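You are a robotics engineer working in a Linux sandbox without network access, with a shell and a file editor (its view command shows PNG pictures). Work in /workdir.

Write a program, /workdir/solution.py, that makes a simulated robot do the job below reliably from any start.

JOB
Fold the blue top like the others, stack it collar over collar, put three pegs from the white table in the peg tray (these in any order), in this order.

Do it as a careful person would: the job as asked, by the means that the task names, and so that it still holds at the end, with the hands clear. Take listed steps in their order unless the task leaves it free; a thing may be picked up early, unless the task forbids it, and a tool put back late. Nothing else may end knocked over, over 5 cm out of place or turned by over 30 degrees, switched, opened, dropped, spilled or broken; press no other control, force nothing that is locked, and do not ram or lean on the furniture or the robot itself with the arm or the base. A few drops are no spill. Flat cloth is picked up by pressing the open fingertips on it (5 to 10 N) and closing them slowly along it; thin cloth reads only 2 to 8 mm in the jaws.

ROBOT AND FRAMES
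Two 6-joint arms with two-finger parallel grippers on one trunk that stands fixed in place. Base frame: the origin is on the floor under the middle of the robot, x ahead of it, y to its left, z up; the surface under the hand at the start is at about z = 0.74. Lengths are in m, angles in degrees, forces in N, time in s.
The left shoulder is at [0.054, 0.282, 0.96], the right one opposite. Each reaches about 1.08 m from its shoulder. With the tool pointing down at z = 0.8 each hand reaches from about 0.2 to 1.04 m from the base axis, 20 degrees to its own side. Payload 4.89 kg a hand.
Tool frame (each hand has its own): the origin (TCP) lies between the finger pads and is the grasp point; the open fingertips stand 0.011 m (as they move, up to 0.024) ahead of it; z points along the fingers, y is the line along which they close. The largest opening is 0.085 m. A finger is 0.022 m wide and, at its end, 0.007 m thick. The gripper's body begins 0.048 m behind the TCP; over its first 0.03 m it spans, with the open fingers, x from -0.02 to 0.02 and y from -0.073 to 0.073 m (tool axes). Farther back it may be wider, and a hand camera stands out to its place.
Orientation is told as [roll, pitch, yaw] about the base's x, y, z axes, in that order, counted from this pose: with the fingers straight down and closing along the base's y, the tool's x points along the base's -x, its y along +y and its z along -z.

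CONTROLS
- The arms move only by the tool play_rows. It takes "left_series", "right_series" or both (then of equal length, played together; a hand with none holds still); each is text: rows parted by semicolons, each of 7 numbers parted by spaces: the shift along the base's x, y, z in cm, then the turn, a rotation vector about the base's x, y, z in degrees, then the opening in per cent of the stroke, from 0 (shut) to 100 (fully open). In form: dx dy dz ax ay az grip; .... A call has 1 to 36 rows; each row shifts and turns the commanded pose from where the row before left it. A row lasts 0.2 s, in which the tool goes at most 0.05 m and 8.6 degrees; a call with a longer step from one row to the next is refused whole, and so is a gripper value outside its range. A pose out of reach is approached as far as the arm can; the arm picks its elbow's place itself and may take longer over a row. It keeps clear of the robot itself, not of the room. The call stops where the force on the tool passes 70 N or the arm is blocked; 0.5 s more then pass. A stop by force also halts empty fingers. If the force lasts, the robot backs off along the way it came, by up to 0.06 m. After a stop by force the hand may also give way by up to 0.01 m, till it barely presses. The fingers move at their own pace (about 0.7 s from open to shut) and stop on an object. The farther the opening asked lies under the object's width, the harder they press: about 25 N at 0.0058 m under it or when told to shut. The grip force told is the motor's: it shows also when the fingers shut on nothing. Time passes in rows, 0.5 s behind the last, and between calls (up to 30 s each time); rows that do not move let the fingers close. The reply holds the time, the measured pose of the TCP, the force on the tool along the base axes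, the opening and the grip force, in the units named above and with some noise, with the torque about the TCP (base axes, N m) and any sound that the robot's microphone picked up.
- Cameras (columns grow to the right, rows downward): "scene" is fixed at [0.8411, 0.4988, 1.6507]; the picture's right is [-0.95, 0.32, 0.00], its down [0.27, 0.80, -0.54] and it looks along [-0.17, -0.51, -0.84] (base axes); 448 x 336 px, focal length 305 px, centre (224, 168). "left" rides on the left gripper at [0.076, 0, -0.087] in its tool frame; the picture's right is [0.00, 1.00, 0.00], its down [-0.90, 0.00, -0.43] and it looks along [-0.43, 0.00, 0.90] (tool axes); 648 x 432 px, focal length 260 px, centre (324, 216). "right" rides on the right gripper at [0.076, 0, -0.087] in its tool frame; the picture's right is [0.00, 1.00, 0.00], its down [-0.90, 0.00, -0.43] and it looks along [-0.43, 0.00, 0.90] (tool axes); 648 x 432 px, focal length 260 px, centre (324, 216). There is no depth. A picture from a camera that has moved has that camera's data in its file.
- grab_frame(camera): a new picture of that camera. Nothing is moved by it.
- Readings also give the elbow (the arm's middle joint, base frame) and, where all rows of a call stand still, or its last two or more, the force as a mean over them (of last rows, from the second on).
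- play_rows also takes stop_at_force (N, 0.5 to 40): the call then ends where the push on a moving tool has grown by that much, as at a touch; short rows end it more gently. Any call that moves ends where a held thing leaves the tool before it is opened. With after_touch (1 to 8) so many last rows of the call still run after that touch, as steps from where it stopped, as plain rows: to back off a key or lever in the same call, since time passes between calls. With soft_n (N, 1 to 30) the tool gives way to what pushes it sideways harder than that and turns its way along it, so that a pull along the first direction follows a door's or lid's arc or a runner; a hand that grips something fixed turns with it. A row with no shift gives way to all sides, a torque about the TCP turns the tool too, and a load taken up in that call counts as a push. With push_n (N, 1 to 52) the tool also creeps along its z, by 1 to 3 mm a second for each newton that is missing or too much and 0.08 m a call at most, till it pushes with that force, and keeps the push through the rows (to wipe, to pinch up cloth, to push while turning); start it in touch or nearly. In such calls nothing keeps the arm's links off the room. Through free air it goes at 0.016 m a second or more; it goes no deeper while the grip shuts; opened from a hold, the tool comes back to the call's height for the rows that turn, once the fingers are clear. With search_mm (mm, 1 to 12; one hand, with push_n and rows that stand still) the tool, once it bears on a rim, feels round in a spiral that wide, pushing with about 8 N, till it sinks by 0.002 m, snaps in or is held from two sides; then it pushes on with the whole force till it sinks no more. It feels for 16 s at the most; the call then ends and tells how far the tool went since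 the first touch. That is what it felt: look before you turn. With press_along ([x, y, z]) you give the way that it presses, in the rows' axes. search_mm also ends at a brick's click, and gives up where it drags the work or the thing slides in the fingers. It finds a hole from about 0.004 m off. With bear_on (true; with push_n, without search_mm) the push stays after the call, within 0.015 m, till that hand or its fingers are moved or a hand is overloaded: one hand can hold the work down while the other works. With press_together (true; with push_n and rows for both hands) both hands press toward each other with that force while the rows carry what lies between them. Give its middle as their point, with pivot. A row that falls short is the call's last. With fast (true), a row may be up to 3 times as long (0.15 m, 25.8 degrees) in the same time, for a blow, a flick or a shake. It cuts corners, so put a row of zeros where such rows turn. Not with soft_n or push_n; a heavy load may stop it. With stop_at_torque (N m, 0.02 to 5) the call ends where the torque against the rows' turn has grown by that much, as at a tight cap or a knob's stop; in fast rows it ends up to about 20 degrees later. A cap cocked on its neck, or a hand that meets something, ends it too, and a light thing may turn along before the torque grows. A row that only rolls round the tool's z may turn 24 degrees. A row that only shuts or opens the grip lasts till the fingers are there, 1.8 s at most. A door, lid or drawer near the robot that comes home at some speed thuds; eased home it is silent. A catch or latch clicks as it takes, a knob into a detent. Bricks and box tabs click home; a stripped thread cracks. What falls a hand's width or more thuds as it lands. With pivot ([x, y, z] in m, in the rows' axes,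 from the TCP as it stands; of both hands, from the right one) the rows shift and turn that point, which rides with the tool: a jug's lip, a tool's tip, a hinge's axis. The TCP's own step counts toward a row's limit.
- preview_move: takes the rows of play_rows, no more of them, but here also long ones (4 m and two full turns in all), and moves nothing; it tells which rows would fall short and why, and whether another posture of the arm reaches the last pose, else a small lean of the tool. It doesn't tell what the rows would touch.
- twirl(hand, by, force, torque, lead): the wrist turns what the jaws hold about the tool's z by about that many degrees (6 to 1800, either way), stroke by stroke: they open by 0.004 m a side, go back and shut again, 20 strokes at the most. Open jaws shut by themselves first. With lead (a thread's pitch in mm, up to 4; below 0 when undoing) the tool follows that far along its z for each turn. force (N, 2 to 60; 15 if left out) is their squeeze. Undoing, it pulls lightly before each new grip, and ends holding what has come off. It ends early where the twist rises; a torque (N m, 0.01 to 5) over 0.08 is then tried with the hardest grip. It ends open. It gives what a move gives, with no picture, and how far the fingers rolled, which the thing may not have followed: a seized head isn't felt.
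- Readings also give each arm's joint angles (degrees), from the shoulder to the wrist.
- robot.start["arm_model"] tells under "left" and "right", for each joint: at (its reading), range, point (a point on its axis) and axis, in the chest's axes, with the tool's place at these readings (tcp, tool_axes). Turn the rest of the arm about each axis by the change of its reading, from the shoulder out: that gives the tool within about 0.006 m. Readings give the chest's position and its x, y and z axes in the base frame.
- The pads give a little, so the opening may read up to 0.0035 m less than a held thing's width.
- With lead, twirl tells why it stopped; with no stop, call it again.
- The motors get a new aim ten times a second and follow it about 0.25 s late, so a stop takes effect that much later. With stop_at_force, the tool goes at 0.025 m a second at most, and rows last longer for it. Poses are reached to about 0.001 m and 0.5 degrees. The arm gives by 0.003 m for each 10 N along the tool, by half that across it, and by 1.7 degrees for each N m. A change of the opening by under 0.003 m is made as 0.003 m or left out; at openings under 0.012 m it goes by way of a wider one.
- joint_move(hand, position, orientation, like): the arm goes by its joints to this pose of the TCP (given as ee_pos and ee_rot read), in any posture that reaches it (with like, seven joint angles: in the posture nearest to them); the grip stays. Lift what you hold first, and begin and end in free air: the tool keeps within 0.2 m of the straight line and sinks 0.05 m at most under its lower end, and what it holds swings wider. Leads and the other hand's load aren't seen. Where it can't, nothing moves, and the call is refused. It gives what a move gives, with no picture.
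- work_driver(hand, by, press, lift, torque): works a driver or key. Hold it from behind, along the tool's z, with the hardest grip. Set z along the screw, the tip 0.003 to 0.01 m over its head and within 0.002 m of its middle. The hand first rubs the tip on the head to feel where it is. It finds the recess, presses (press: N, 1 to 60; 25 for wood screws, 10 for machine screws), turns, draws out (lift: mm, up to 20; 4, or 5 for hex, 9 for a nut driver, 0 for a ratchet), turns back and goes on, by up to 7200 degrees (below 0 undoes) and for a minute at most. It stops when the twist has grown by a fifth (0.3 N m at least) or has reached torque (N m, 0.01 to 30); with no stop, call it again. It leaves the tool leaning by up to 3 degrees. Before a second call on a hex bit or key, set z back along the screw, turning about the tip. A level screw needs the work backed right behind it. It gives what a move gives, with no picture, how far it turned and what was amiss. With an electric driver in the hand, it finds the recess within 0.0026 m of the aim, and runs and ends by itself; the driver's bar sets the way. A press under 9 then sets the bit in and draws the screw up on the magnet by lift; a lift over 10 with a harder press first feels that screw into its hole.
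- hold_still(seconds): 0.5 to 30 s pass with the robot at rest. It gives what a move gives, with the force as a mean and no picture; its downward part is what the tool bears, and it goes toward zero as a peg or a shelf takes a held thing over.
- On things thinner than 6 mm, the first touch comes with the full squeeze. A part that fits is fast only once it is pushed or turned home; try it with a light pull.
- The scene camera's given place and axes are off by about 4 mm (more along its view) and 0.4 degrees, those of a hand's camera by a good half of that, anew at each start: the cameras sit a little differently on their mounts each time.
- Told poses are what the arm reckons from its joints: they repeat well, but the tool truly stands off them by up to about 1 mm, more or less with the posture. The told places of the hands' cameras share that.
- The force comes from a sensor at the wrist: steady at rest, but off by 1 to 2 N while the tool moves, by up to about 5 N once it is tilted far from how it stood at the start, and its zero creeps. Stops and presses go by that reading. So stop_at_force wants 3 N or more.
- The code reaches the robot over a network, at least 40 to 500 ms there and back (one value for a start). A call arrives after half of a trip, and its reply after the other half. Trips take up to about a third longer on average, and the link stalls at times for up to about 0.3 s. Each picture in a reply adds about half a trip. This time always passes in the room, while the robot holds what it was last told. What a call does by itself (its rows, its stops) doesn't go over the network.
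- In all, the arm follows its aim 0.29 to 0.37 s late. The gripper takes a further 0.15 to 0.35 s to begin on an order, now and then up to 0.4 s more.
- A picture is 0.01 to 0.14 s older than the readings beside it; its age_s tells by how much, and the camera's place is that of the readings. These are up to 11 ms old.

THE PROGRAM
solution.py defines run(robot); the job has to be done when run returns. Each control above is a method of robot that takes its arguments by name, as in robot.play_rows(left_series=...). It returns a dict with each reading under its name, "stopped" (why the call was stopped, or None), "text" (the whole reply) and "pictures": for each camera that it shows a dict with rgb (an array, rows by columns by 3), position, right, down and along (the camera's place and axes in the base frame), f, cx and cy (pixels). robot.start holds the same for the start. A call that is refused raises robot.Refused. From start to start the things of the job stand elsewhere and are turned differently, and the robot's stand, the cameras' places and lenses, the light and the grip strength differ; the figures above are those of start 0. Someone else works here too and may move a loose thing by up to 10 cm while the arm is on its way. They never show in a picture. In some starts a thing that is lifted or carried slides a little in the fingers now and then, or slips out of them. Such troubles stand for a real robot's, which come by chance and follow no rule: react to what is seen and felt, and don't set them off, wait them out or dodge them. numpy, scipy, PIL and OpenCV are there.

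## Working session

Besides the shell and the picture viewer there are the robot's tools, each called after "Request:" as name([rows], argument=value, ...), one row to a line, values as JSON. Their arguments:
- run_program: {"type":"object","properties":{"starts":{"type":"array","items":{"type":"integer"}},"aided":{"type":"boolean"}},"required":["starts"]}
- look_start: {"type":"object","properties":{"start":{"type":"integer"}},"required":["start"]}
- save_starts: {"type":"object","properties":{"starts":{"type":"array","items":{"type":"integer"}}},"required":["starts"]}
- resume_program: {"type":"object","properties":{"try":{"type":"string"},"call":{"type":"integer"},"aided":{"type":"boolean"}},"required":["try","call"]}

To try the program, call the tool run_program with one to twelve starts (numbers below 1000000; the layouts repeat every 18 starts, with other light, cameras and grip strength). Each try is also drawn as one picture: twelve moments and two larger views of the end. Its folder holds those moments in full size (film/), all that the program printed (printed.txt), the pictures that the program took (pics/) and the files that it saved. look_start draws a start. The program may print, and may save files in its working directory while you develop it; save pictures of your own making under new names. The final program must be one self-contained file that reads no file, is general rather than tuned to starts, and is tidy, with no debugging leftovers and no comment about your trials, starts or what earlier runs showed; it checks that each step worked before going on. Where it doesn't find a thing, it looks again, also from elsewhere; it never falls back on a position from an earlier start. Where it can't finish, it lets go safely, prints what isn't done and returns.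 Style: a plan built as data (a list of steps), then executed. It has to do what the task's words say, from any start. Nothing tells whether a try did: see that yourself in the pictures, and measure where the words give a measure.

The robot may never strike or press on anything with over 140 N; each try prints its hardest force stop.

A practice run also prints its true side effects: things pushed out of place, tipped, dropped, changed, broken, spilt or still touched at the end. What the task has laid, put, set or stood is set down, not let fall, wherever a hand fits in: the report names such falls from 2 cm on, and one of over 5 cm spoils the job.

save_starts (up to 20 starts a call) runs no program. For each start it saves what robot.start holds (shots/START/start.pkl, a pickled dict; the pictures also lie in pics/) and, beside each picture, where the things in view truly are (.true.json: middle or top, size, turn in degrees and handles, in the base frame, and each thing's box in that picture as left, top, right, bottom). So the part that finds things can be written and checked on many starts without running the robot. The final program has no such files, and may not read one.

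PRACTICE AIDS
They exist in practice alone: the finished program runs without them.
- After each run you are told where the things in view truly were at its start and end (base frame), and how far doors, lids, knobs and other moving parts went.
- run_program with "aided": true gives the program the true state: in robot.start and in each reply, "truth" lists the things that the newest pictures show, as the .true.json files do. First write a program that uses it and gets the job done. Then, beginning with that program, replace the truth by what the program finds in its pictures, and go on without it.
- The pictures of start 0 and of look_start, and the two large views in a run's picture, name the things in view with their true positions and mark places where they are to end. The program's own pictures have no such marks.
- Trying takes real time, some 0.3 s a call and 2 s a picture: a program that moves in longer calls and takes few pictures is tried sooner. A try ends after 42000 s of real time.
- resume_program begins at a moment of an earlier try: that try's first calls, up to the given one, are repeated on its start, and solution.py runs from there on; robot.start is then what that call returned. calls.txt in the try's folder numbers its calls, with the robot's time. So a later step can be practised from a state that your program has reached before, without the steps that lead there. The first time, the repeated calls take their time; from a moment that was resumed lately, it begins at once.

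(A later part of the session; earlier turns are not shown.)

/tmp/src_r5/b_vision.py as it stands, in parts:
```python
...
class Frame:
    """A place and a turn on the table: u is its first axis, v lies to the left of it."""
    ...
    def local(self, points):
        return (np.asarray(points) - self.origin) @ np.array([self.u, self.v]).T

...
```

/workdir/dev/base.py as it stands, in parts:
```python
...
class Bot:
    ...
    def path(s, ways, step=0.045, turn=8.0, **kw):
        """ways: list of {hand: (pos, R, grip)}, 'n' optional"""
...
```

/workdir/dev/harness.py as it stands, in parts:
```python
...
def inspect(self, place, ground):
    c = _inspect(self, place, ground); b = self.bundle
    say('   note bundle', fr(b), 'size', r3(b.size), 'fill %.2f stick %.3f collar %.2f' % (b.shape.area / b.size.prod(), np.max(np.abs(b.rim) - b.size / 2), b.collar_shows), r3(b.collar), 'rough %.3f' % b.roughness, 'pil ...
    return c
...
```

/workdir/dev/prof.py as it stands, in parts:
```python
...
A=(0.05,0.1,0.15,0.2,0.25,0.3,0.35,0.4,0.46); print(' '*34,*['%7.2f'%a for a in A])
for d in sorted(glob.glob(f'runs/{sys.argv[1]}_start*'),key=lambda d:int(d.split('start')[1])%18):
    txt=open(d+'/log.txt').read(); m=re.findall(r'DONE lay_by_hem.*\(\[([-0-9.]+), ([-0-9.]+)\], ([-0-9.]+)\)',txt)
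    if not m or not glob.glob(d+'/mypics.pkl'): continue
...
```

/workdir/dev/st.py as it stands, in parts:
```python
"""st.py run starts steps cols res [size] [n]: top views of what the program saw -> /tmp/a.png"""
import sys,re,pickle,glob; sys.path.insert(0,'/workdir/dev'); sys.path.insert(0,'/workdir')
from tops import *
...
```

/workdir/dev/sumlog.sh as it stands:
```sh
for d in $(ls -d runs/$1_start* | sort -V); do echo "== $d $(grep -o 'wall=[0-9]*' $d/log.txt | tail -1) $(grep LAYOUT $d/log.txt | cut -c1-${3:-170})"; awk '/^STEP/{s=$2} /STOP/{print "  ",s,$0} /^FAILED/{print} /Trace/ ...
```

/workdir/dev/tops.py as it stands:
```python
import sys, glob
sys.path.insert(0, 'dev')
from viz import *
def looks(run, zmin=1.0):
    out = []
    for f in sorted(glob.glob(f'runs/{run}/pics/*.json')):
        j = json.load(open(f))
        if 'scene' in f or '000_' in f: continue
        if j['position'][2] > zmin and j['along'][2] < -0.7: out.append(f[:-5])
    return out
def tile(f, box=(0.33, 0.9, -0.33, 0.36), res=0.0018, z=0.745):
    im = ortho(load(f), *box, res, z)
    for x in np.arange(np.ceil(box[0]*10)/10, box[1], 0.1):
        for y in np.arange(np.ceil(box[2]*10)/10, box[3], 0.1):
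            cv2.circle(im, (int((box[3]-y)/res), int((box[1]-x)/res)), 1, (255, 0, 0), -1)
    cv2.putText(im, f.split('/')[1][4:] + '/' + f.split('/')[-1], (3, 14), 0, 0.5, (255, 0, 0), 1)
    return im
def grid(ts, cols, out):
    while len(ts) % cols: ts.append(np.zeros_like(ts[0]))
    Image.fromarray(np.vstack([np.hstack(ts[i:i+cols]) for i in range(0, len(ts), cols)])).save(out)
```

View /tmp/a.png

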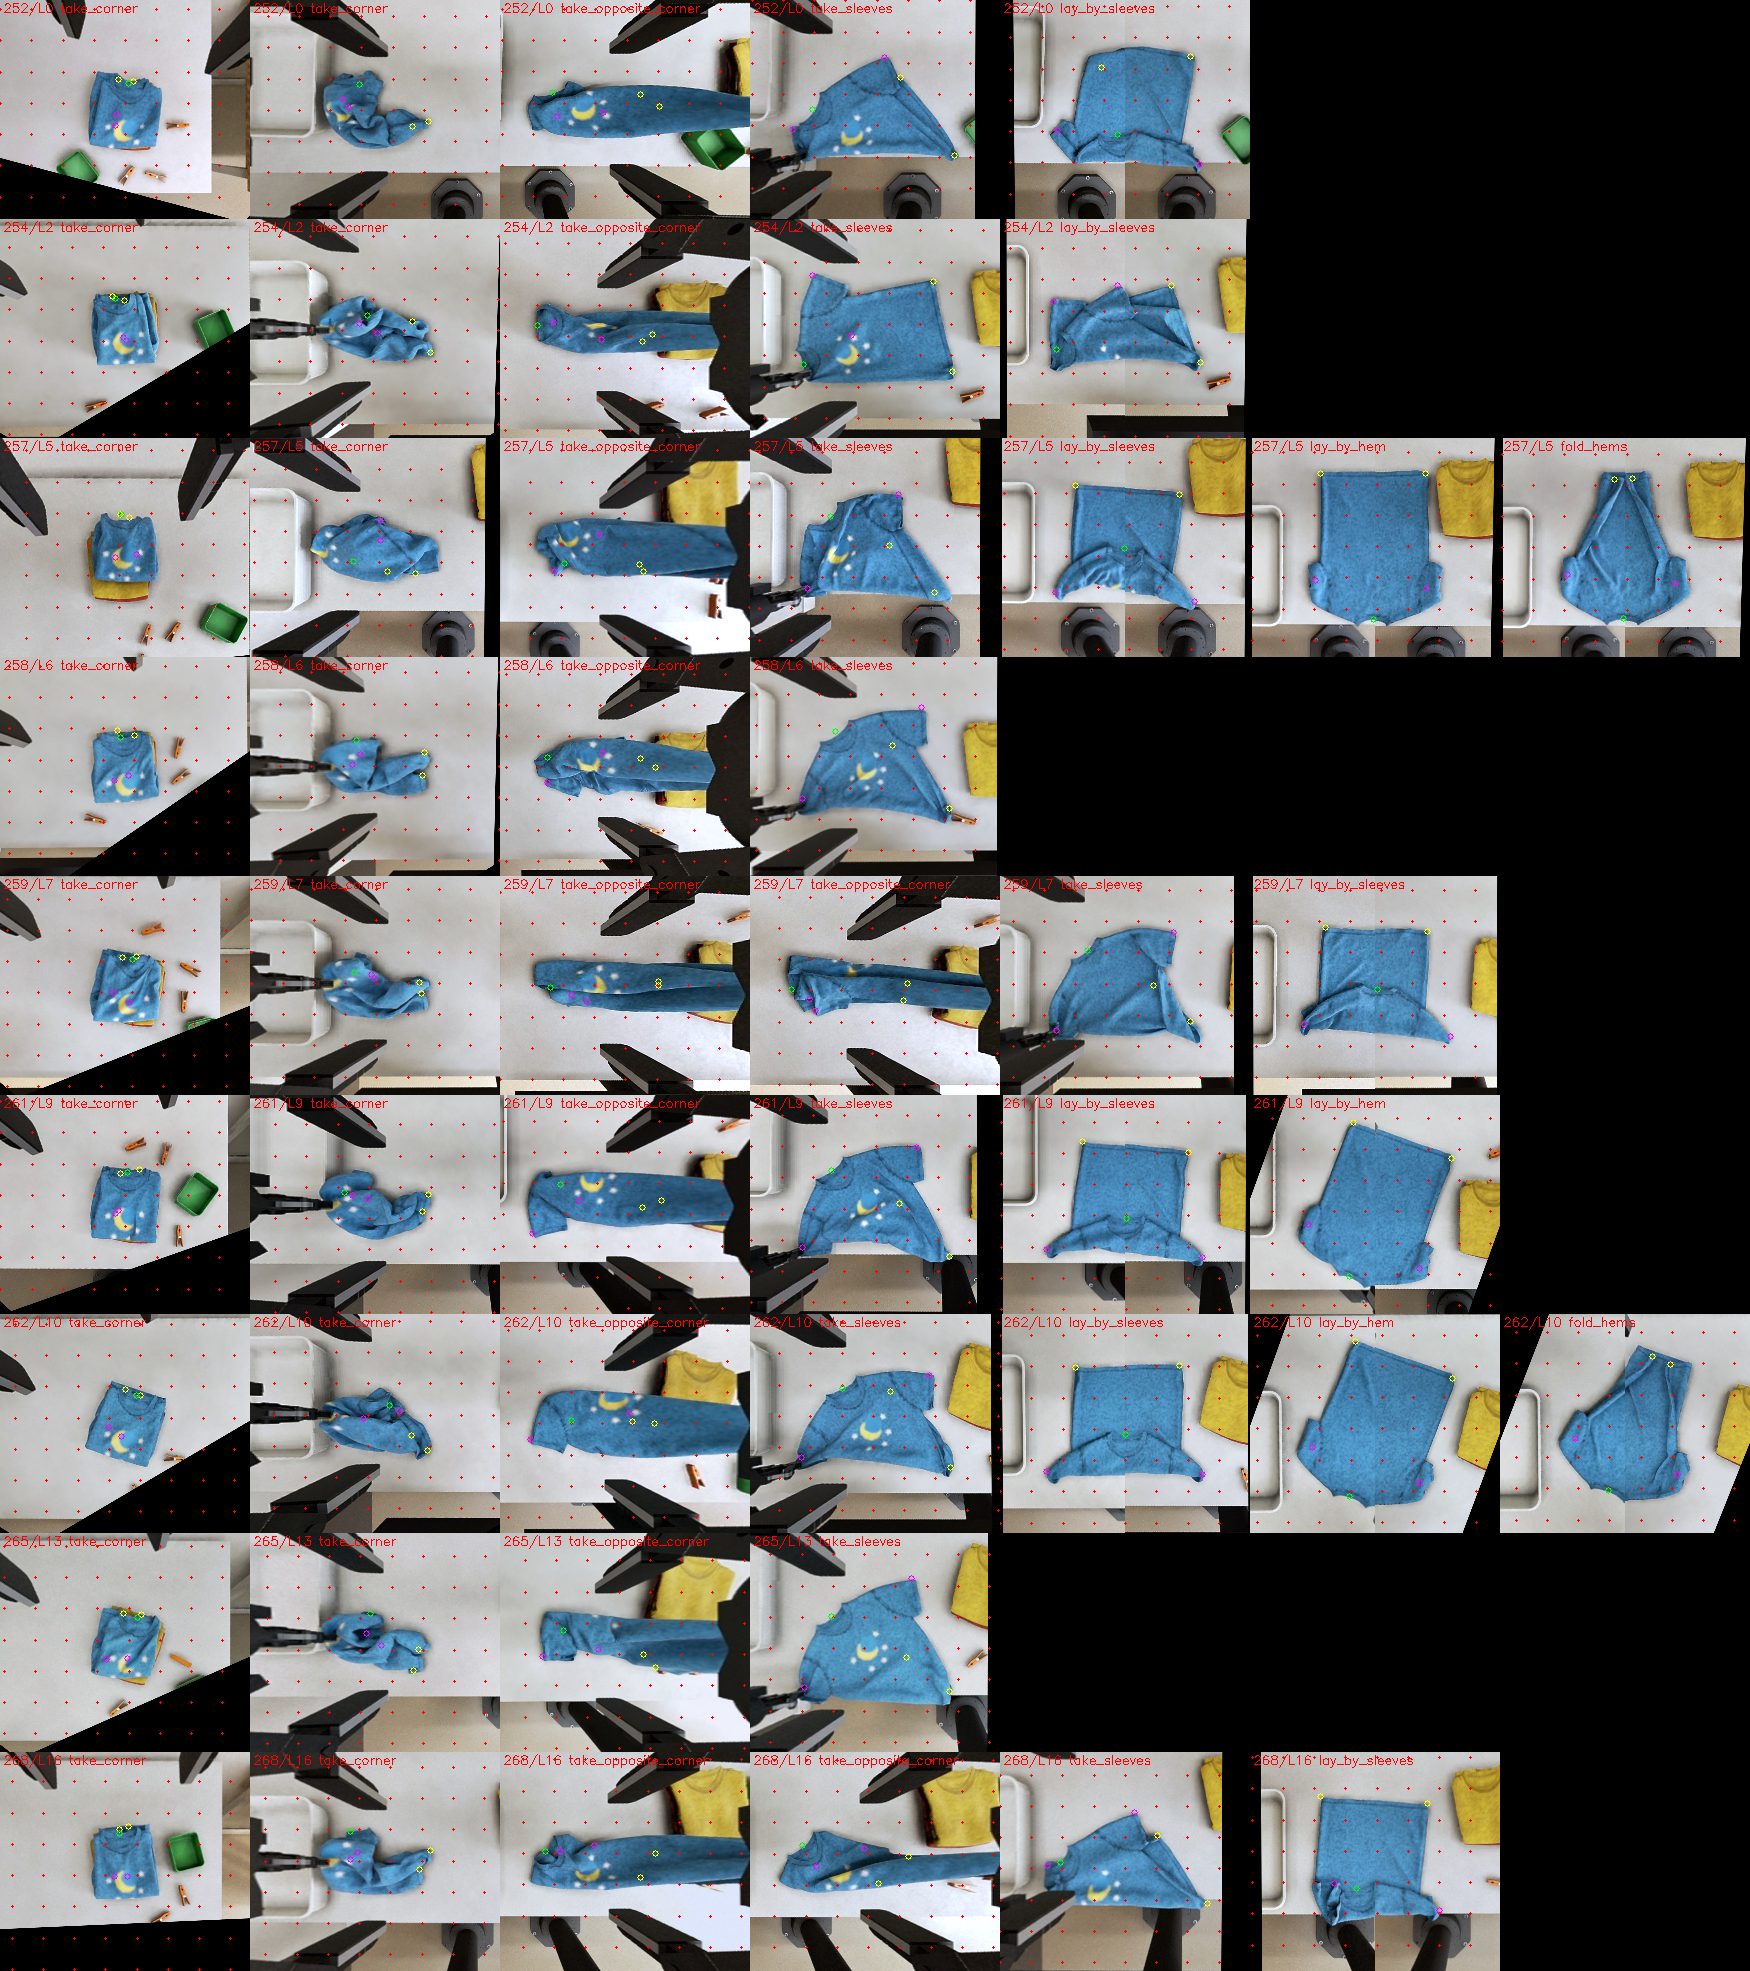

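```bash
cd /workdir; awk '/def take_end/,/def see_stack/' /tmp/src_r4/d_job.py | head -70; for d in runs/017_start*; do [ $((${d##*start} % 18)) = 14 ] && { echo $d; awk '/STEP fold_in_half/{p=1} /DONE fold_in_half/{if(p)exit} p' $d/log.txt | sed 's/wall=[0-9]*//; s/\.0,/,/g' | cut -c1-250; }; done; awk '/STEP fold_in_half/{p=1} /DONE fold_in_half/{if(p)exit} p' runs/018_start266/log.txt | sed 's/wall=[0-9]*//; s/\.0,/,/g' | cut -c1-250; python3 dev/prof.py 018 fold_sleeves,tuck_sides | cut -c5-200
```

```text
    def take_end(self, frame, end, opening):
        """Pinches the far (1) or near (-1) end of the top with both hands. Returns where along the frame they hold it, and how far apart."""
        local, spots = frame.local(self.top.rim), {}
        for h in HANDS:
            b = SIDE[h] * 0.08
            a = end * np.max(end * local[np.abs(local[:, 1] - b) < 0.012, 0], initial=-0.15)
            spots[h] = Spot(frame.at(a, b), -end * frame.u, frame.turn - 90 * SIDE[h], -SIDE[h] * frame.v * 12)
        overhangs = min(spot.edge[0] for spot in spots.values()) < self.edge + 0.02
        held = self.pinch(spots, opening, TABLE + 0.0015 * overhangs)
        left, right = frame.local([held[h] for h in HANDS])
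        return (left[0] + right[0]) / 2, max(left[1] - right[1] + 0.008, 0.164)

    def end_ways(self, frame, apart, stages, turn=0):
        """Waypoints (along the frame, height) for the hands that hold an end of the top."""
        return {h: [To(pulled_in(h, frame.at(a, SIDE[h] * apart / 2), z, -frame.u), z, self.arms.yaw(h) + turn, -SIDE[h] * frame.v * 12, step=0.04)
                    for a, z in stages] for h in HANDS}

    def fold_in_half(self):
        """Rolls the shoulders over onto the hem, low down so that the sleeves stay in."""
        arms, strip, z = self.arms, self.strip(), TABLE + 0.038
        local = strip.local(self.top.rim)
        hem = np.median(local[(np.abs(local[:, 1]) < 0.07) & (local[:, 0] > 0.3), 0])
        start, apart = self.take_end(strip, -1, 0.048)
        overhang = self.edge - strip.origin[0]
        if overhang > 0.03:
            drawn = overhang + 0.025
            self.carry(self.end_ways(strip, apart, [(start + 0.02, TABLE + 0.045), (start + drawn - 0.02, TABLE + 0.045), (start + drawn, TABLE + 0.024)]))
            combs = {h: release(h, arms.xy(h), TABLE + 0.024, -strip.u, 0.024) for h in HANDS}
            self.top = self.cloth(self.overlook(strip, 0.24, first=combs))
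            _, apart = self.take_end(strip, -1, 0.048)
            start = 0.06
        back = 0
        while max(distance(h, strip.at(hem - back, SIDE[h] * 0.08)) for h in HANDS) > 0.98 and strip.at(-back, 0)[0] > 0.36:
            back += 0.005
        self.dev_note('strip', strip.origin, float(strip.turn), 'hem', hem, 'start', start, 'overhang', overhang, 'back', back)
        start, end, height = start - back - 0.006 * (back > 0), hem - back - K['short'], TABLE + K['roll']
        self.carry(self.end_ways(strip, apart, [(start, TABLE + 0.024), (start + 0.045, height), (end - 0.035, height), (end, z)]))
        combs = {h: release(h, arms.xy(h), z, strip.u, 0.024) for h in HANDS}
        return self.measure(self.overlook(strip, end - 0.06, first=combs), strip.u)

    def measure(self, pictures, along, z=TABLE + 0.015):
        """Finds the folded top. Returns what is wrong with its size or shape."""
        self.top = self.cloth(pictures, z)
        self.frame, self.size = self.top.box(along)
        if np.abs(self.size - FOLDED_SIZE + 0.007).max() > 0.022 or self.top.area < 0.85 * self.size.prod():
            return 'the folded top measures %.3f by %.3f m' % tuple(self.size)
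        return None

    # -- stacking

    def see_pile(self):
        self.pile = self.look_for('right', self.pile.origin, 1.08, lambda seen: find_pile(seen, footprint(self.table, TABLE_SIZE)))

    def free_hand_for(self, *points):
        """The hand that reaches these points best, the other one having made way."""
        hand = min(HANDS, key=lambda h: distance(h, points).max() + 0.05 * SIDE[h])
        across = min((p[1] for p in points), key=lambda y: SIDE[hand] * y)
        self.go({other(hand): [self.rise(other(hand)), self.aside(other(hand), across)], hand: [self.rise(hand), To(points[0], 0.95)]})
        return hand

    def see_stack(self):
runs/017_start68
STEP fold_in_half
   mv t=223.4  | l [0.669, 0.129, 0.758, -88, 0, -12.0] F[-0.2, -0.5, 1.0] w0.0031 | r [0.664, -0.015, 0.758, 92, -0, 12.0] F[-0.1, 0.3, 0.3] w0.0045 
   mv t=225.0  | l [0.745, 0.144, 0.764, -88, 0, -12.0] F[-1.4, -0.1, 1.9] w0.0031 | r [0.752, -0.024, 0.764, 92, -0, 12.0] F[-0.3, 0.5, 0.9] w0.0048 
   mv t=229.3  | l [0.826, 0.254, 1.13, -88, 1, -0.0] F[0.1, 0.1, -0.3] w0.0851 | r [0.842, -0.126, 1.13, 92, 10, 2.0] F[0.5, 0.4, 0.8] w0.0848 
   pic 27 left fold_in_half
   pic 28 right fold_in_half
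   see fold_in_half n 2 z 0.745 area 0.092 marks 0 whole True {'centre': [0.831, 0.062, 0.747], 'corners': [[1.083, -0.001, 0.752], [1.078, 0.166, 0.747], [0.632, 0.137, 0.744], [0.642, -0.038, 0.752]], 'own_corners': [[1.055, 0.095, 0.753], [1.045, 
   mv t=235.7  | l [0.668, 0.129, 0.758, -88, 0, -12.0] F[-1.3, -0.4, 0.4] w0.0048 | r [0.67, -0.015, 0.758, 92, -0, 12.0] F[0.1, -0.2, 1.0] w0.0045 
   note strip [0.594, 0.054] 2.377 hem 0.486 start 0.06 overhang 0.058 back 0.135
   mv t=239.8  | l [0.896, 0.151, 0.778, -88, 0, -12.0] F[-0.9, -2.3, 1.5] w0.0048 | r [0.903, -0.017, 0.778, 92, 1, 13.0] F[-0.5, 2.9, 0.2] w0.0045 
   mv t=244.7  | l [0.832, 0.254, 1.13, -88, 2, -0.0] F[-0.7, 0.4, 0.1] w0.0851 | r [0.848, -0.126, 1.13, 92, 11, 2.0] F[0.2, 0.2, 1.2] w0.0851 
   pic 29 left fold_in_half
   pic 30 right fold_in_half
   see fold_in_half n 2 z 0.755 area 0.050 marks 255 whole True {'centre': [0.847, 0.063, 0.753], 'corners': [[0.954, -0.035, 0.744], [0.955, 0.155, 0.761], [0.749, 0.175, 0.76], [0.739, -0.053, 0.758]], 'own_corners': [[0.925, 0.081, 0.749], [0.916,
STEP fold_in_half
   mv t=217.7  | l [0.67, 0.14, 0.758, -91, -0, -12.0] F[-0.1, 0.1, 0.0] w0.0032 | r [0.676, 0.015, 0.758, 89, 0, 12.0] F[-0.2, -0.1, -0.6] w0.0048 
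   mv t=221.5  | l [0.869, 0.144, 0.778, -91, -0, -12.0] F[-0.4, -0.5, 0.0] w0.0032 | r [0.855, -0.004, 0.778, 89, 0, 12.0] F[-0.3, 0, 0.0] w0.0048 
   mv t=225.2  | l [0.909, 0.143, 0.848, -91, -0, -12.0] F[0.3, 0.4, -0.5] w0.0244 | r [0.895, -0.006, 0.848, 89, 3, 13.0] F[0.6, -0.1, -0.4] w0.0239 
                                  0.05    0.10    0.15    0.20    0.25    0.30    0.35    0.40    0.46
start252   L0  fold_sleeves    94/ 93  97/ 98  98/105  99/110 102/113 105/114 104/110 103/103  93/ 94 {'l': [163, 192], 'r': [150, -190]} ['0.0040', '0.0043']
start252   L0  tuck_sides      88/101  93/102  96/105  99/106 104/103 105/106 104/108 103/103  93/ 96 {'r': [260, -80]} ['0.0037']
start254   L2  fold_sleeves    83/ 74  83/ 78  84/ 82  85/ 92  90/ 96  97/ 96  98/ 95 102/ 90  98/ 80 {'l': [159, 186], 'r': [158, -149]} ['0.0036', '0.0047']
start257   L5  fold_sleeves    69/ 89  69/ 95  67/ 99  71/104  75/108  83/110  83/112  81/110  77/ 99 {'l': [187, 171], 'r': [165, -163]} ['0.0055', '0.0048']
start258   L6  fold_sleeves    92/ 93  98/ 95  98/101  99/106 101/107 101/104 103/ 92 101/ 80  97/ 68 {'l': [156, 174], 'r': [161, -174]} ['0.0039', '0.0039']
start259   L7  fold_sleeves    91/ 85  90/ 81  91/ 90  94/ 99 101/102 102/102 103/ 98 105/ 92 100/ 89 {'l': [155, 169], 'r': [156, -151]} ['0.0056', '0.0043']
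start261   L9  fold_sleeves   103/ 82 101/ 83 100/ 91 102/ 97 107/101 111/100 111/ 99 108/ 94 101/ 91 {'l': [163, 178], 'r': [155, -164]} ['0.0049', '0.0049']
start262   L10 fold_sleeves    92/ 89  93/ 96  95/100  97/105 103/109 102/110 105/109 105/100 100/ 91 {'l': [157, 164], 'r': [146, -174]} ['0.0036', '0.0036']
start262   L10 tuck_sides      89/ 91  92/ 99  94/103  97/104 103/ 97 103/105 105/107 104/101  94/ 97 {'r': [259, -74]} ['0.0036']
start263   L11 fold_sleeves    95/ 77  94/ 84  95/ 87  96/ 94 103/101 103/104 104/104 101/100  93/ 88 {'l': [159, 177], 'r': [156, -169]} ['0.0043', '0.0048']
start265   L13 fold_sleeves    75/ 74  80/ 81  82/ 87  82/ 95  89/ 98  98/ 99  99/ 95  94/ 89  94/ 79 {'l': [157, 165], 'r': [155, -166]} ['0.0051', '0.0059']
start266   L14 fold_sleeves    94/ 67  85/ 92  86/ 97  98/102 101/107 102/107  99/102  92/ 97  82/ 89 {'l': [155, 181], 'r': [152, -209]} ['0.0039', '0.0032']
start268   L16 fold_sleeves    85/ 86  87/ 88  89/ 94  91/102  95/102  98/ 97  94/ 93  86/ 89  86/ 85 {'l': [161, 169], 'r': [158, -171]} ['0.0052', '0.0041']
```

```bash
cd /workdir; python3 dev/st.py 018 all fold_sleeves,tuck_sides 3 0.002 0.54,0.36 3; python3 - <<'EOF'
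import cv2,numpy as np
im=cv2.imread('/tmp/a.png'); h=im.shape[0]//11; print(im.shape)
T=[im[i*h:(i+1)*h] for i in range(11)]+[np.zeros_like(im[:h])]
cv2.imwrite('/tmp/a.png',np.vstack([np.hstack(T[i:i+3]) for i in range(0,12,3)]))
EOF
```

```text
(2970, 540, 3)
```

View /tmp/a.png

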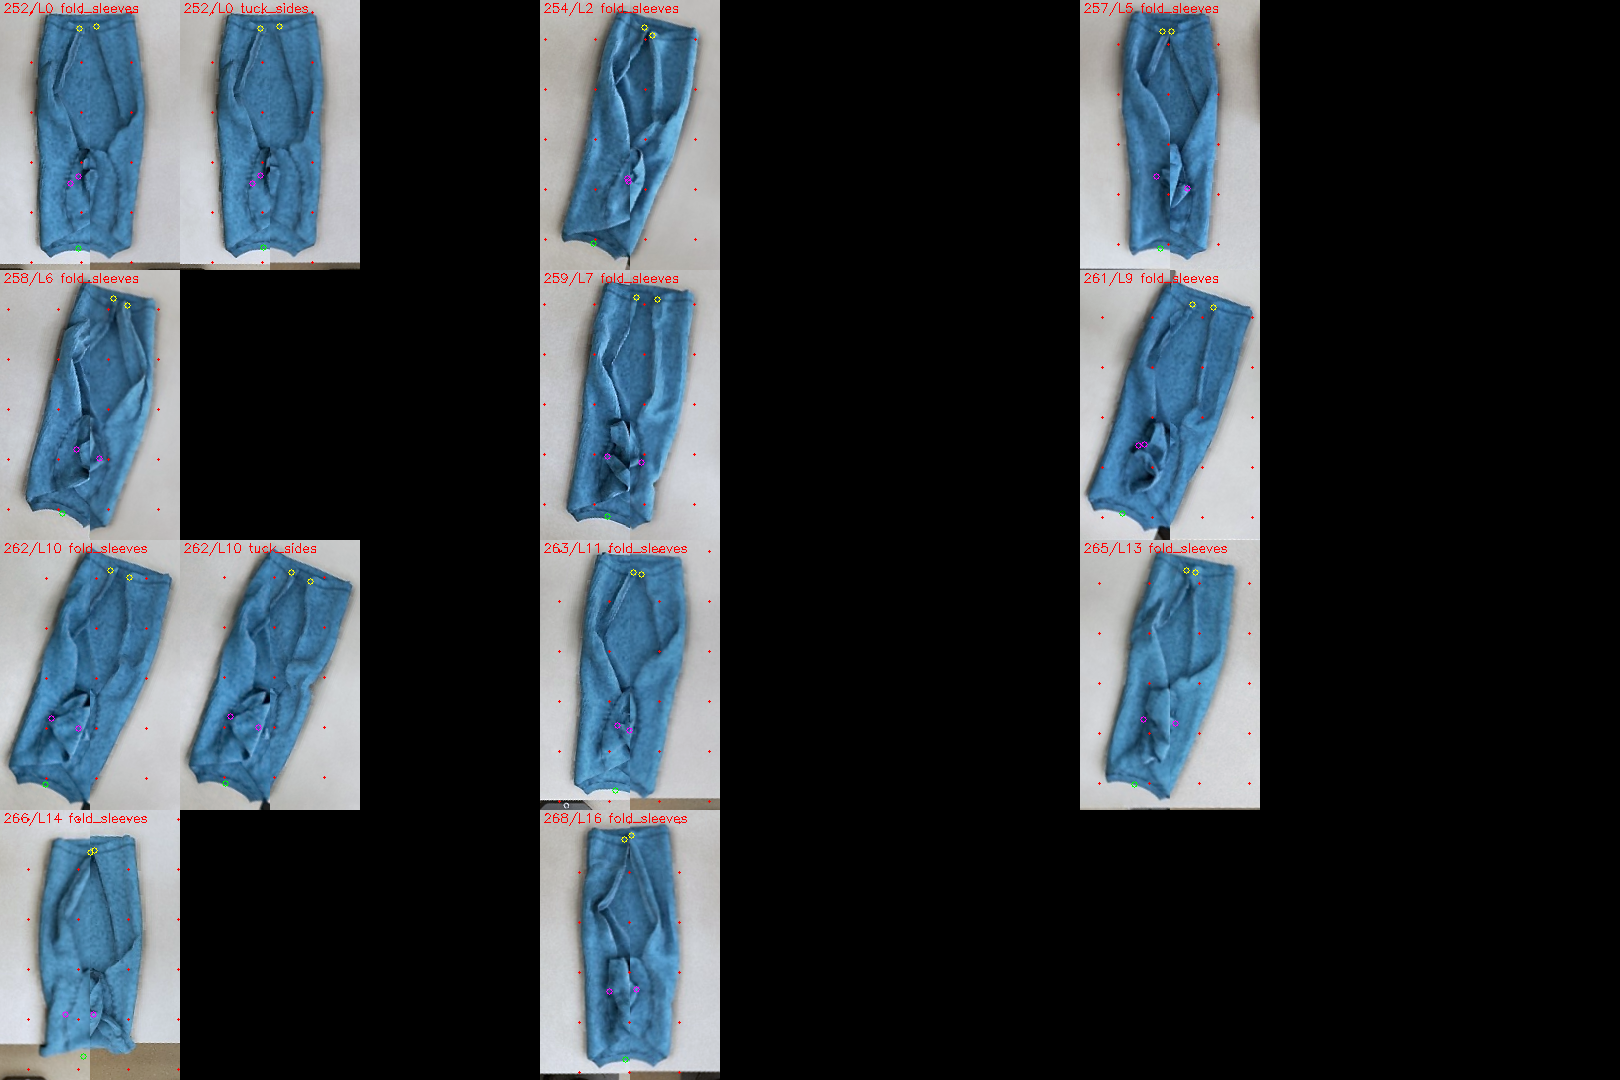

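```bash
cd /workdir; python3 dev/st.py 017 68 lay_by_hem,fold_sleeves,fold_in_half,pull_onto,tug 7 0.0018 0.56,0.46; python3 dev/tr.py 017 lay_by_hem,fold_sleeves,fold_in_half | grep -A5 start68; grep "see fold_in_half\|see fold_sleeves" runs/017_start68/log.txt | cut -c1-420;  grep "see check_fold\|see fold_sleeves" runs/018_start266/log.txt | cut -c1-420; python3 dev/tr.py 018 fold_sleeves,check_fold,square_up | cut -c1-150
```

```text
== 017_start68 14 [0.096, 0.07, 0.045, 0, 0, 0, 0.83, 0.88, 0]
  lay_by_hem    0.169 ( 481  166  2) ( 472 -165  8) ( 117 -250  1) ( 104  262 12) (  35    0 -35) top 28
  fold_sleeves  0.092 ( 461   27 13) ( 450  -36 26) ( 149   14 15) ( 133  -49 26) (  36   -1 -29) top 34
  fold_in_half  0.092 ( 461   27 13) ( 450  -37 26) ( 150   19 16) ( 137  -46 20) (  40   -9 -29) top 33
  fold_in_half  0.050 ( 331   14  9) ( 321  -52 19) ( 265   28  9) ( 289  -36 10) ( 378   -6  2) top 40
== 017_start51 15 [0.096, 0.07, 0.048, 0, 0, 0, 0.86, 0.92, 0]
   see fold_sleeves n 2 z 0.745 area 0.092 marks 0 whole True {'centre': [0.83, 0.063, 0.746], 'corners': [[1.082, -0.001, 0.753], [1.078, 0.166, 0.747], [0.622, 0.15, 0.735], [0.622, -0.027, 0.749]], 'own_corners': [[1.055, 0.095, 0.753], [1.045, 0.031, 0.766], [0.743, 0.078, 0.755], [0.728, 0.014, 0.766]], 'neck': [0.631, 0.061, 0.711], 'lies_open': 0.54, 'top_z': 0.774} [([0.978, -0.216, 0.771], -80.0), ([0.981, -
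   see fold_in_half n 2 z 0.745 area 0.092 marks 0 whole True {'centre': [0.831, 0.062, 0.747], 'corners': [[1.083, -0.001, 0.752], [1.078, 0.166, 0.747], [0.632, 0.137, 0.744], [0.642, -0.038, 0.752]], 'own_corners': [[1.055, 0.095, 0.753], [1.045, 0.03, 0.766], [0.744, 0.083, 0.756], [0.732, 0.017, 0.76]], 'neck': [0.635, 0.053, 0.711], 'lies_open': 0.54, 'top_z': 0.773} [([0.978, -0.216, 0.771], -80.0), ([0.981, -
   see fold_in_half n 2 z 0.755 area 0.050 marks 255 whole True {'centre': [0.847, 0.063, 0.753], 'corners': [[0.954, -0.035, 0.744], [0.955, 0.155, 0.761], [0.749, 0.175, 0.76], [0.739, -0.053, 0.758]], 'own_corners': [[0.925, 0.081, 0.749], [0.916, 0.013, 0.759], [0.859, 0.094, 0.749], [0.884, 0.029, 0.75]], 'neck': [0.973, 0.06, 0.742], 'lies_open': 0.29, 'top_z': 0.78} [([0.978, -0.216, 0.771], -80.0), ([0.981, -
   see fold_sleeves n 2 z 0.745 area 0.080 marks 0 whole True {'centre': [0.813, 0.081, 0.747], 'corners': [[1.058, -0.009, 0.749], [1.06, 0.154, 0.743], [0.624, 0.174, 0.726], [0.63, 0.006, 0.726]], 'own_corners': [[1.034, 0.076, 0.763], [1.038, 0.069, 0.753], [0.711, 0.126, 0.751], [0.71, 0.07, 0.783]], 'neck': [0.626, 0.09, 0.694], 'lies_open': 0.46, 'top_z': 0.793} [([0.972, -0.249, 0.771], -82.0)]
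   see check_fold n 1 z 0.757 area 0.045 marks 280 whole True {'centre': [0.835, 0.07, 0.755], 'corners': [[0.975, 0.119, 0.743], [0.743, 0.174, 0.763], [0.739, -0.037, 0.749], [0.951, -0.042, 0.747]], 'own_corners': [[0.943, 0.053, 0.763], [0.94, 0.038, 0.751], [0.855, 0.116, 0.767], [0.841, 0.092, 0.745]], 'neck': [0.842, 0.079, 0.78], 'lies_open': 0.27, 'top_z': 0.81} [([0.972, -0.249, 0.771], -82.0)]
== 018_start252 0 [0.094, 0.09, 0.21, 0.006, 1, 0.018, 1.4, 0.85, 0.89]
  fold_sleeves  0.095 ( 456   19 12) ( 460  -14 13) ( 145   32 10) ( 160   16 37) (  16   13  2) top 40
  check_fold    0.049 ( 350   28 11) ( 356  -10 13) ( 234   28 13) ( 197   24  5) ( 344    3 13) top 41
  square_up     0.048 ( 101   25 57) (  98  -21 61) (  -9   27 53) ( -47   27 46) (  89   -7 65) top 82
== 018_start254 2 [0.094, 0.084, 0.21, 0.006, 1, 0.018, 1.4, 0.85, 0.89]
  fold_sleeves  0.081 ( 466   31 10) ( 454   13 18) ( 166  -17 19) ( 161  -21 34) (  21   11  2) top 40
  check_fold    0.043 ( 466   34  9) ( 457   14 16) ( 334    4 11) ( 323    2  6) ( 468   33 13) top 39
  square_up     0.042 (  97   36 53) (  81   -1 65) ( -36    8 51) ( -46    0 47) (  89   26 63) top 80
== 018_start255 3 [0.094, 0.084, 0.21, 0.006, 0, 0.018, 1.4, 0.85, 0.89]
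== 018_start257 5 [0.088, 0.084, 0.21, 0.006, 1, 0.018, 1.4, 0.85, 0.89]
  fold_sleeves  0.083 ( 473    1 20) ( 473  -18 11) ( 159  -50 26) ( 183   11 22) (  38    5  2) top 51
  check_fold    0.044 ( 360    3  9) ( 357  -12 14) ( 259  -45  8) ( 227   26 12) ( 382    6 13) top 42
  square_up     0.039 ( 151    0 24) ( 141  -30 41) (  21  -49 46) (  13   18 48) ( 150   -4 32) top 78
== 018_start258 6 [0.088, 0.09, 0.205, 0.006, 1, 0.018, 1.4, 0.85, 0.89]
  fold_sleeves  0.087 ( 464   23 19) ( 459   -7 16) ( 149  -36 22) ( 153   13 22) (  23    6  2) top 50
  check_fold    0.045 ( 481   30 18) ( 480    0 18) ( 351  -10 10) ( 328   34  8) ( 461   41 10) top 42
  square_up     0.042 ( 101   33 53) (  82  -10 54) ( -37   -9 47) ( -52   33 47) (  80   32 69) top 88
  square_up     0.043 ( 106   15 55) (  89  -36 54) ( -37  -11 48) ( -50   31 47) (  85    5 63) top 88
== 018_start259 7 [0.094, 0.09, 0.21, 0.006, 0, 0.018, 1.4, 0.85, 0.89]
  fold_sleeves  0.088 ( 467   27 10) ( 470  -13 14) ( 144  -42 30) ( 144   26 20) (  25    3  2) top 58
  check_fold    0.048 ( 482   25  9) ( 483  -20 13) ( 337   -1  5) ( 369   46 10) ( 477   18 14) top 39
  square_up     0.045 (  88   42 51) (  89   -5 59) ( -52   -7 47) ( -27   48 52) (  81    8 58) top 86
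  square_up     0.044 (  91   40 50) ( 101   -4 64) ( -45   -6 46) ( -24   47 52) (  90    6 72) top 83
== 018_start261 9 [0.094, 0.09, 0.21, 0.006, 1, 0.018, 1.4, 0.85, 0.89]
  fold_sleeves  0.090 ( 460   28 14) ( 468  -13 21) ( 165   24 10) ( 158   35 33) (  20   20  2) top 50
  check_fold    0.047 ( 476   26 13) ( 485  -19 16) ( 352   27 27) ( 342   36  5) ( 480    5 14) top 38
  square_up     0.046 (  99   27 54) ( 117  -30 62) ( -20   22 66) ( -30   31 46) ( 106    4 58) top 79
== 018_start262 10 [0.094, 0.09, 0.205, 0.006, 1, 0.018, 1.4, 0.85, 0.89]
  fold_sleeves  0.092 ( 459   35  9) ( 459   -4 15) ( 140  -20 28) ( 140   37 28) (  12    1  2) top 47
  check_fold    0.048 ( 455   34  8) ( 456   -7 14) ( 322    0  5) ( 313   51  5) ( 448    2 16) top 40
  square_up     0.047 ( 100   37 61) (  95  -13 63) ( -46    2 46) ( -33   51 46) (  91    0 64) top 78
== 018_start263 11 [0.094, 0.09, 0.215, 0.006, 1, 0.018, 1.4, 0.85, 0.89]
  fold_sleeves  0.088 ( 448   11 15) ( 446   -4 19) ( 133  -11 19) ( 142   13 43) (  12    4  2) top 46
  check_fold    0.046 ( 339  -14 13) ( 338  -33  9) ( 246  -13 21) ( 223   17  5) ( 356   -1 12) top 42
  square_up     0.044 (  87    0 61) (  84  -26 65) (  -8   -4 63) ( -21   19 46) (  94   14 63) top 81
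== 018_start265 13 [0.088, 0.086, 0.21, 0.006, 0, 0.018, 1.4, 0.85, 0.89]
  fold_sleeves  0.080 ( 463   21 19) ( 463    2 20) ( 162  -39 26) ( 152   24 16) (  22    5  2) top 53
  check_fold    0.044 ( 466   12 18) ( 465   -6 19) ( 317   -4  5) ( 309   58 23) ( 450   13 17) top 47
  square_up     0.039 (  79   37 65) (  72   -1 66) ( -61  -15 55) ( -73   51 56) (  59    9 70) top 88
  square_up     0.038 (  87   42 60) (  99   -3 60) ( -44  -12 46) ( -68   47 55) (  89   10 69) top 92
  square_up     0.040 (  88   40 58) ( 102  -13 61) ( -44  -12 47) ( -68   47 56) (  89   -5 69) top 93
== 018_start266 14 [0.088, 0.086, 0.21, 0.006, 2, 0.018, 1.4, 0.85, 0.89]
  fold_sleeves  0.080 ( 451    0 23) ( 455   -6 13) ( 127   42 11) ( 127  -13 43) (  42    4 -46) top 53
  check_fold    0.045 ( 360  -25 23) ( 358  -40 11) ( 271   35 27) ( 257   11  5) ( 259   -1 40) top 70
  square_up     0.053 (  78   40 66) (  93  -45 58) (-145  127 17) (-158  114 37) (-140   90  1) top 86
== 018_start268 16 [0.088, 0.09, 0.21, 0.006, 1, 0.018, 1.4, 0.85, 0.89]
  fold_sleeves  0.083 ( 462    8 21) ( 470   -6 19) ( 163  -16 15) ( 158   37 11) (  22    4  2) top 42
  check_fold    0.044 ( 486    5 20) ( 492  -11 19) ( 340  -13  5) ( 356   50 28) ( 482   10 22) top 50
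  square_up     0.044 ( 107    0 53) ( 113  -29 60) ( -45  -10 46) ( -39   33 58) (  94    0 58) top 87
```

View /tmp/a.png

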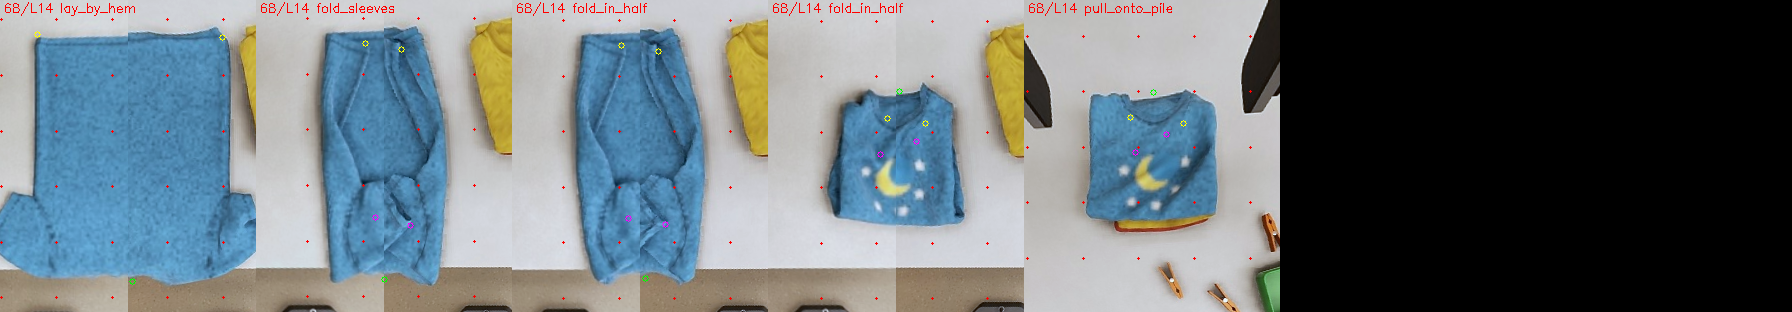

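```bash
cd /workdir; for d in runs/018_start263 runs/018_start254 runs/018_start262 runs/018_start266 $(for d in runs/017_start*; do k=$((${d##*start} % 18)); [ $k = 17 -o $k = 1 ] && echo $d; done); do echo $d; awk '/STEP (stack|carry_onto)/{p=1} /DONE (stack|carry_onto)/{if(p)exit} p' $d/log.txt | grep "mv" | grep -v "w0.08" | sed 's/wall=[0-9]*//; s/\.0,/,/g; s/F\[[^]]*\]//g' | cut -c1-200; done; grep -n " 25[2-6]\.[0-9]" runs/018_start258/calls.txt | cut -c1-700; ls runs/018_start257 runs/018_start257/film
```

```text
runs/018_start263
   mv t=260.6  | l [0.937, 0.096, 0.76, -81, 5, -31.0]  w0.0043 | r [0.91, -0.015, 0.759, 79, 5, 25.0]  w0.0072 
   mv t=263.1  | l [0.796, 0.135, 0.99, -81, -2, -12.0]  w0.0043 | r [0.768, 0, 0.99, 79, 2, 12.0]  w0.0072 
   mv t=268.6  | l [0.934, -0.227, 0.833, -70, 44, -37.0]  w0.0041 | r [0.932, -0.365, 0.833, 90, -0, 12.0]  w0.0072 
   mv t=271.7  | l [0.952, -0.215, 0.903, -70, 55, -42.0]  w0.0353 | r [0.992, -0.365, 0.877, 90, 9, 11.0]  w0.0353 
runs/018_start254
   mv t=241.6  | l [0.8, 0.458, 0.756, -103, -3, -12.0]  w0.0076 | r [0.775, 0.348, 0.761, 57, 20, 31.0]  w0.0083 
   mv t=244.2  | l [0.668, 0.501, 0.984, -103, -3, -12.0]  w0.0072 | r [0.635, 0.369, 0.984, 57, 12, 21.0]  w0.0079 
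   mv t=249.2  | l [0.61, 0.118, 0.807, -87, 1, -12.0]  w0.0072 | r [0.615, -0.019, 0.807, 73, -1, 12.0]  w0.0079 
   mv t=251.8  | l [0.65, 0.12, 0.877, -87, 1, -12.0]  w0.0353 | r [0.655, -0.016, 0.877, 73, -1, 12.0]  w0.0349 
runs/018_start262
   mv t=238.0  | l [0.782, 0.416, 0.756, -111, -4, -11.0]  w0.0076 | r [0.737, 0.3, 0.758, 69, 8, 22.0]  w0.0076 
   mv t=240.4  | l [0.66, 0.475, 0.98, -111, -4, -11.0]  w0.0076 | r [0.607, 0.337, 0.98, 69, 7, 14.0]  w0.0072 
   mv t=245.0  | l [0.662, 0.095, 0.807, -108, -4, -11.0]  w0.0076 | r [0.615, -0.045, 0.807, 72, 4, 11.0]  w0.0076 
   mv t=248.7  | l [0.7, 0.082, 0.877, -108, -4, -11.0]  w0.0348 | r [0.653, -0.058, 0.877, 72, 4, 11.0]  w0.0356 
runs/018_start266
   mv t=239.9  | l [0.913, 0.116, 0.757, -82, 2, -16.0]  w0.0039 | r [0.895, -0.002, 0.76, 88, 1, 33.0]  w0.0064 
   mv t=242.6  | l [0.773, 0.132, 0.984, -82, -0, -12.0]  w0.0039 | r [0.756, -0.01, 0.984, 88, 0, 12.0]  w0.0064 
   mv t=246.9  | l [0.97, -0.193, 0.878, -72, 54, -39.0]  w0.0039 | r [0.976, -0.336, 0.878, 98, 6, 11.0]  w0.0064 
   mv t=250.3  | l [0.983, -0.174, 0.948, -72, 57, -39.0]  w0.0347 | r [1.074, -0.323, 0.877, 98, 28, 11.0]  w0.0352 
runs/017_start235
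   mv t=279.6  | l [0.825, 0.059, 0.756, -87, 1, -12.0]  w0.0081 | r [0.832, -0.084, 0.756, 93, -1, 12.0]  w0.0076 
   mv t=282.0  | l [0.686, 0.064, 0.984, -87, 1, -12.0]  w0.0076 | r [0.695, -0.103, 0.984, 93, -1, 12.0]  w0.0076 
   mv t=286.4  | l [0.803, -0.325, 0.807, -112, 22, -32.0]  w0.0076 | r [0.74, -0.481, 0.807, 68, 5, 11.0]  w0.0076 
   mv t=289.5  | l [0.836, -0.337, 0.877, -112, 35, -41.0]  w0.0356 | r [0.777, -0.496, 0.877, 68, 5, 11.0]  w0.0356 
runs/017_start53
   mv t=240.6  | l [0.917, 0.183, 0.758, -90, -0, -19.0]  w0.0068 | r [0.89, 0.047, 0.759, 80, 5, 29.0]  w0.0068 
   mv t=243.2  | l [0.778, 0.224, 0.989, -90, -2, -12.0]  w0.0065 | r [0.749, 0.063, 0.989, 80, 2, 12.0]  w0.0068 
   mv t=247.8  | l [0.996, -0.123, 0.835, -90, 44, -31.0]  w0.0065 | r [0.969, -0.285, 0.835, 80, 3, 12.0]  w0.0068 
   mv t=251.1  | l [1.013, -0.12, 0.905, -90, 59, -37.0]  w0.0353 | r [1.028, -0.294, 0.877, 80, 17, 12.0]  w0.0349 
82:82 252.0 s play_rows
83:83 254.6 s play_rows
84:84 256.4 s play_rows
runs/018_start257:
calls.txt
film
film.png
log.txt
mypics.pkl
pics
printed.txt
solution.py

runs/018_start257/film:
00_0s.png
01_21s.png
02_47s.png
03_63s.png
04_80s.png
05_108s.png
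06_149s.png
07_180s.png
08_221s.png
09_261s.png
10_334s.png
11_389s.png
```

```bash
cd /workdir; cat > /tmp/hf.py <<'EOF'
import sys,re,glob,ast; sys.path.insert(0,'/workdir/dev'); sys.path.insert(0,'/workdir')
from st import *
for d in sorted(glob.glob(f'runs/{sys.argv[1]}_start*'),key=lambda d:int(d.split('start')[1])%18):
    L=open(d+'/log.txt').read().splitlines()
    for i,l in enumerate(L):
        if l.startswith('DONE fold_in_half'):
            m=re.search(r'\(\[([-0-9.]+), ([-0-9.]+)\], ([-0-9.]+)\)',l).groups(); F=S.Frame(np.array(m[:2],float),float(m[2]))
            out=[]
            for x in L[i-3:i]:
                out.append(' '.join('%s(%3d %3d|%3d %3d)'%(h,*F.local(v[:2])*1000,np.array(v[4:6])@F.u,np.array(v[4:6])@F.v) for h,v in ((h,ast.literal_eval(v)) for h,v in re.findall(r'\| (.) (\[.*?\])',x))))
            pre=[x for x in L[:i] if x.startswith('   see')][-1]; post=[x for x in L[i:] if x.startswith('   see')][0]
            T=[ast.literal_eval(x[x.index('{'):x.index('}')+1]) for x in (pre,post)]
            nb=[x for x in L[i:] if 'note bundle' in x][0]; m=re.search(r'\(\[([-0-9.]+), ([-0-9.]+)\], ([-0-9.]+)\)',nb).groups()
            print(d[-3:],'L%-2d'%(int(d[-3:])%18),' > '.join(out[:2]),'neck',*[(F.local(t['neck'][:2])*1000).round().astype(int) for t in T],'hem',*[(F.local(np.mean(t['own_corners'][:2],0)[:2])*1000).round().astype(int) for t in T],'box',(F.local(np.array(m[:2],float))*1000).round(),'%.0f'%(float(m[2])-F.turn))
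EOF
python3 /tmp/hf.py 018
```

```text
252 L0  l( 40  63|  0 -11) r( 57 -72|  0  11) > l(324  75|  6 -12) r(308 -84|  0  11) neck [19  6] [345   3] hem [459   1] [353   9] box [251.   0.] 4
254 L2  l( 54  54|  0 -12) r( 47 -46|  0  12) > l(428  76|  0 -12) r(435 -49| 12  29) neck [22 11] [469  34] hem [460  23] [462  24] box [371.   7.] 3
257 L5  l( 45  44|  0 -12) r( 52 -67|  0  12) > l(324  61|  0 -12) r(318 -73|  1  13) neck [19  1] [361  20] hem [454   9] [339   7] box [254.  -2.] 3
258 L6  l( 56  67|  0 -12) r( 55 -64|  0  12) > l(423  94|  0 -12) r(424 -61|  9  25) neck [23  6] [462  42] hem [462   8] [481  15] box [382.  10.] 4
259 L7  l( 49  61|  0 -12) r( 55 -54|  0  12) > l(451  79|  0 -12) r(445 -61|  3  15) neck [26  4] [478  18] hem [469   7] [483   2] box [382.   7.] -3
261 L9  l( 46  61|  0 -11) r( 59 -65|  0  11) > l(446  78|  0 -11) r(434 -73|  0  11) neck [18  9] [478   5] hem [463   6] [479   3] box [382.   2.] -1
262 L10 l( 59  62|  0 -11) > l(413  78|  0 -11) r(419 -75|  1  14) neck [20 -2] [454   7] hem [459  13] [461  18] box [366.   8.] 1
263 L11 l( 41  65|  0 -12) r( 45 -51|  0  12) > l(319  80|  2 -11) r(316 -61|  4  13) neck [13  4] [357  -1] hem [448   4] [339 -24] box [250. -10.] -6
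265 L13 l( 55  52|  0 -12) r( 50 -50|  0  12) > l(421  71|  0 -12) r(426 -54|  5  18) neck [22  5] [450  13] hem [464  12] [466   3] box [370.   6.] -1
266 L14 l( 85  55|  0 -11) r( 94 -69|  0  11) > l(284  63|  0 -11) r(274 -84|  0  11) neck [43  4] [259  -2] hem [453  -3] [359 -33] box [262. -12.] -0
268 L16 l( 49  57|  0 -11) r( 54 -58|  0  11) > l(441  69|  0 -11) r(437 -70|  0  11) neck [23  4] [483  11] hem [466   1] [490  -3] box [391.   6.] 0
```

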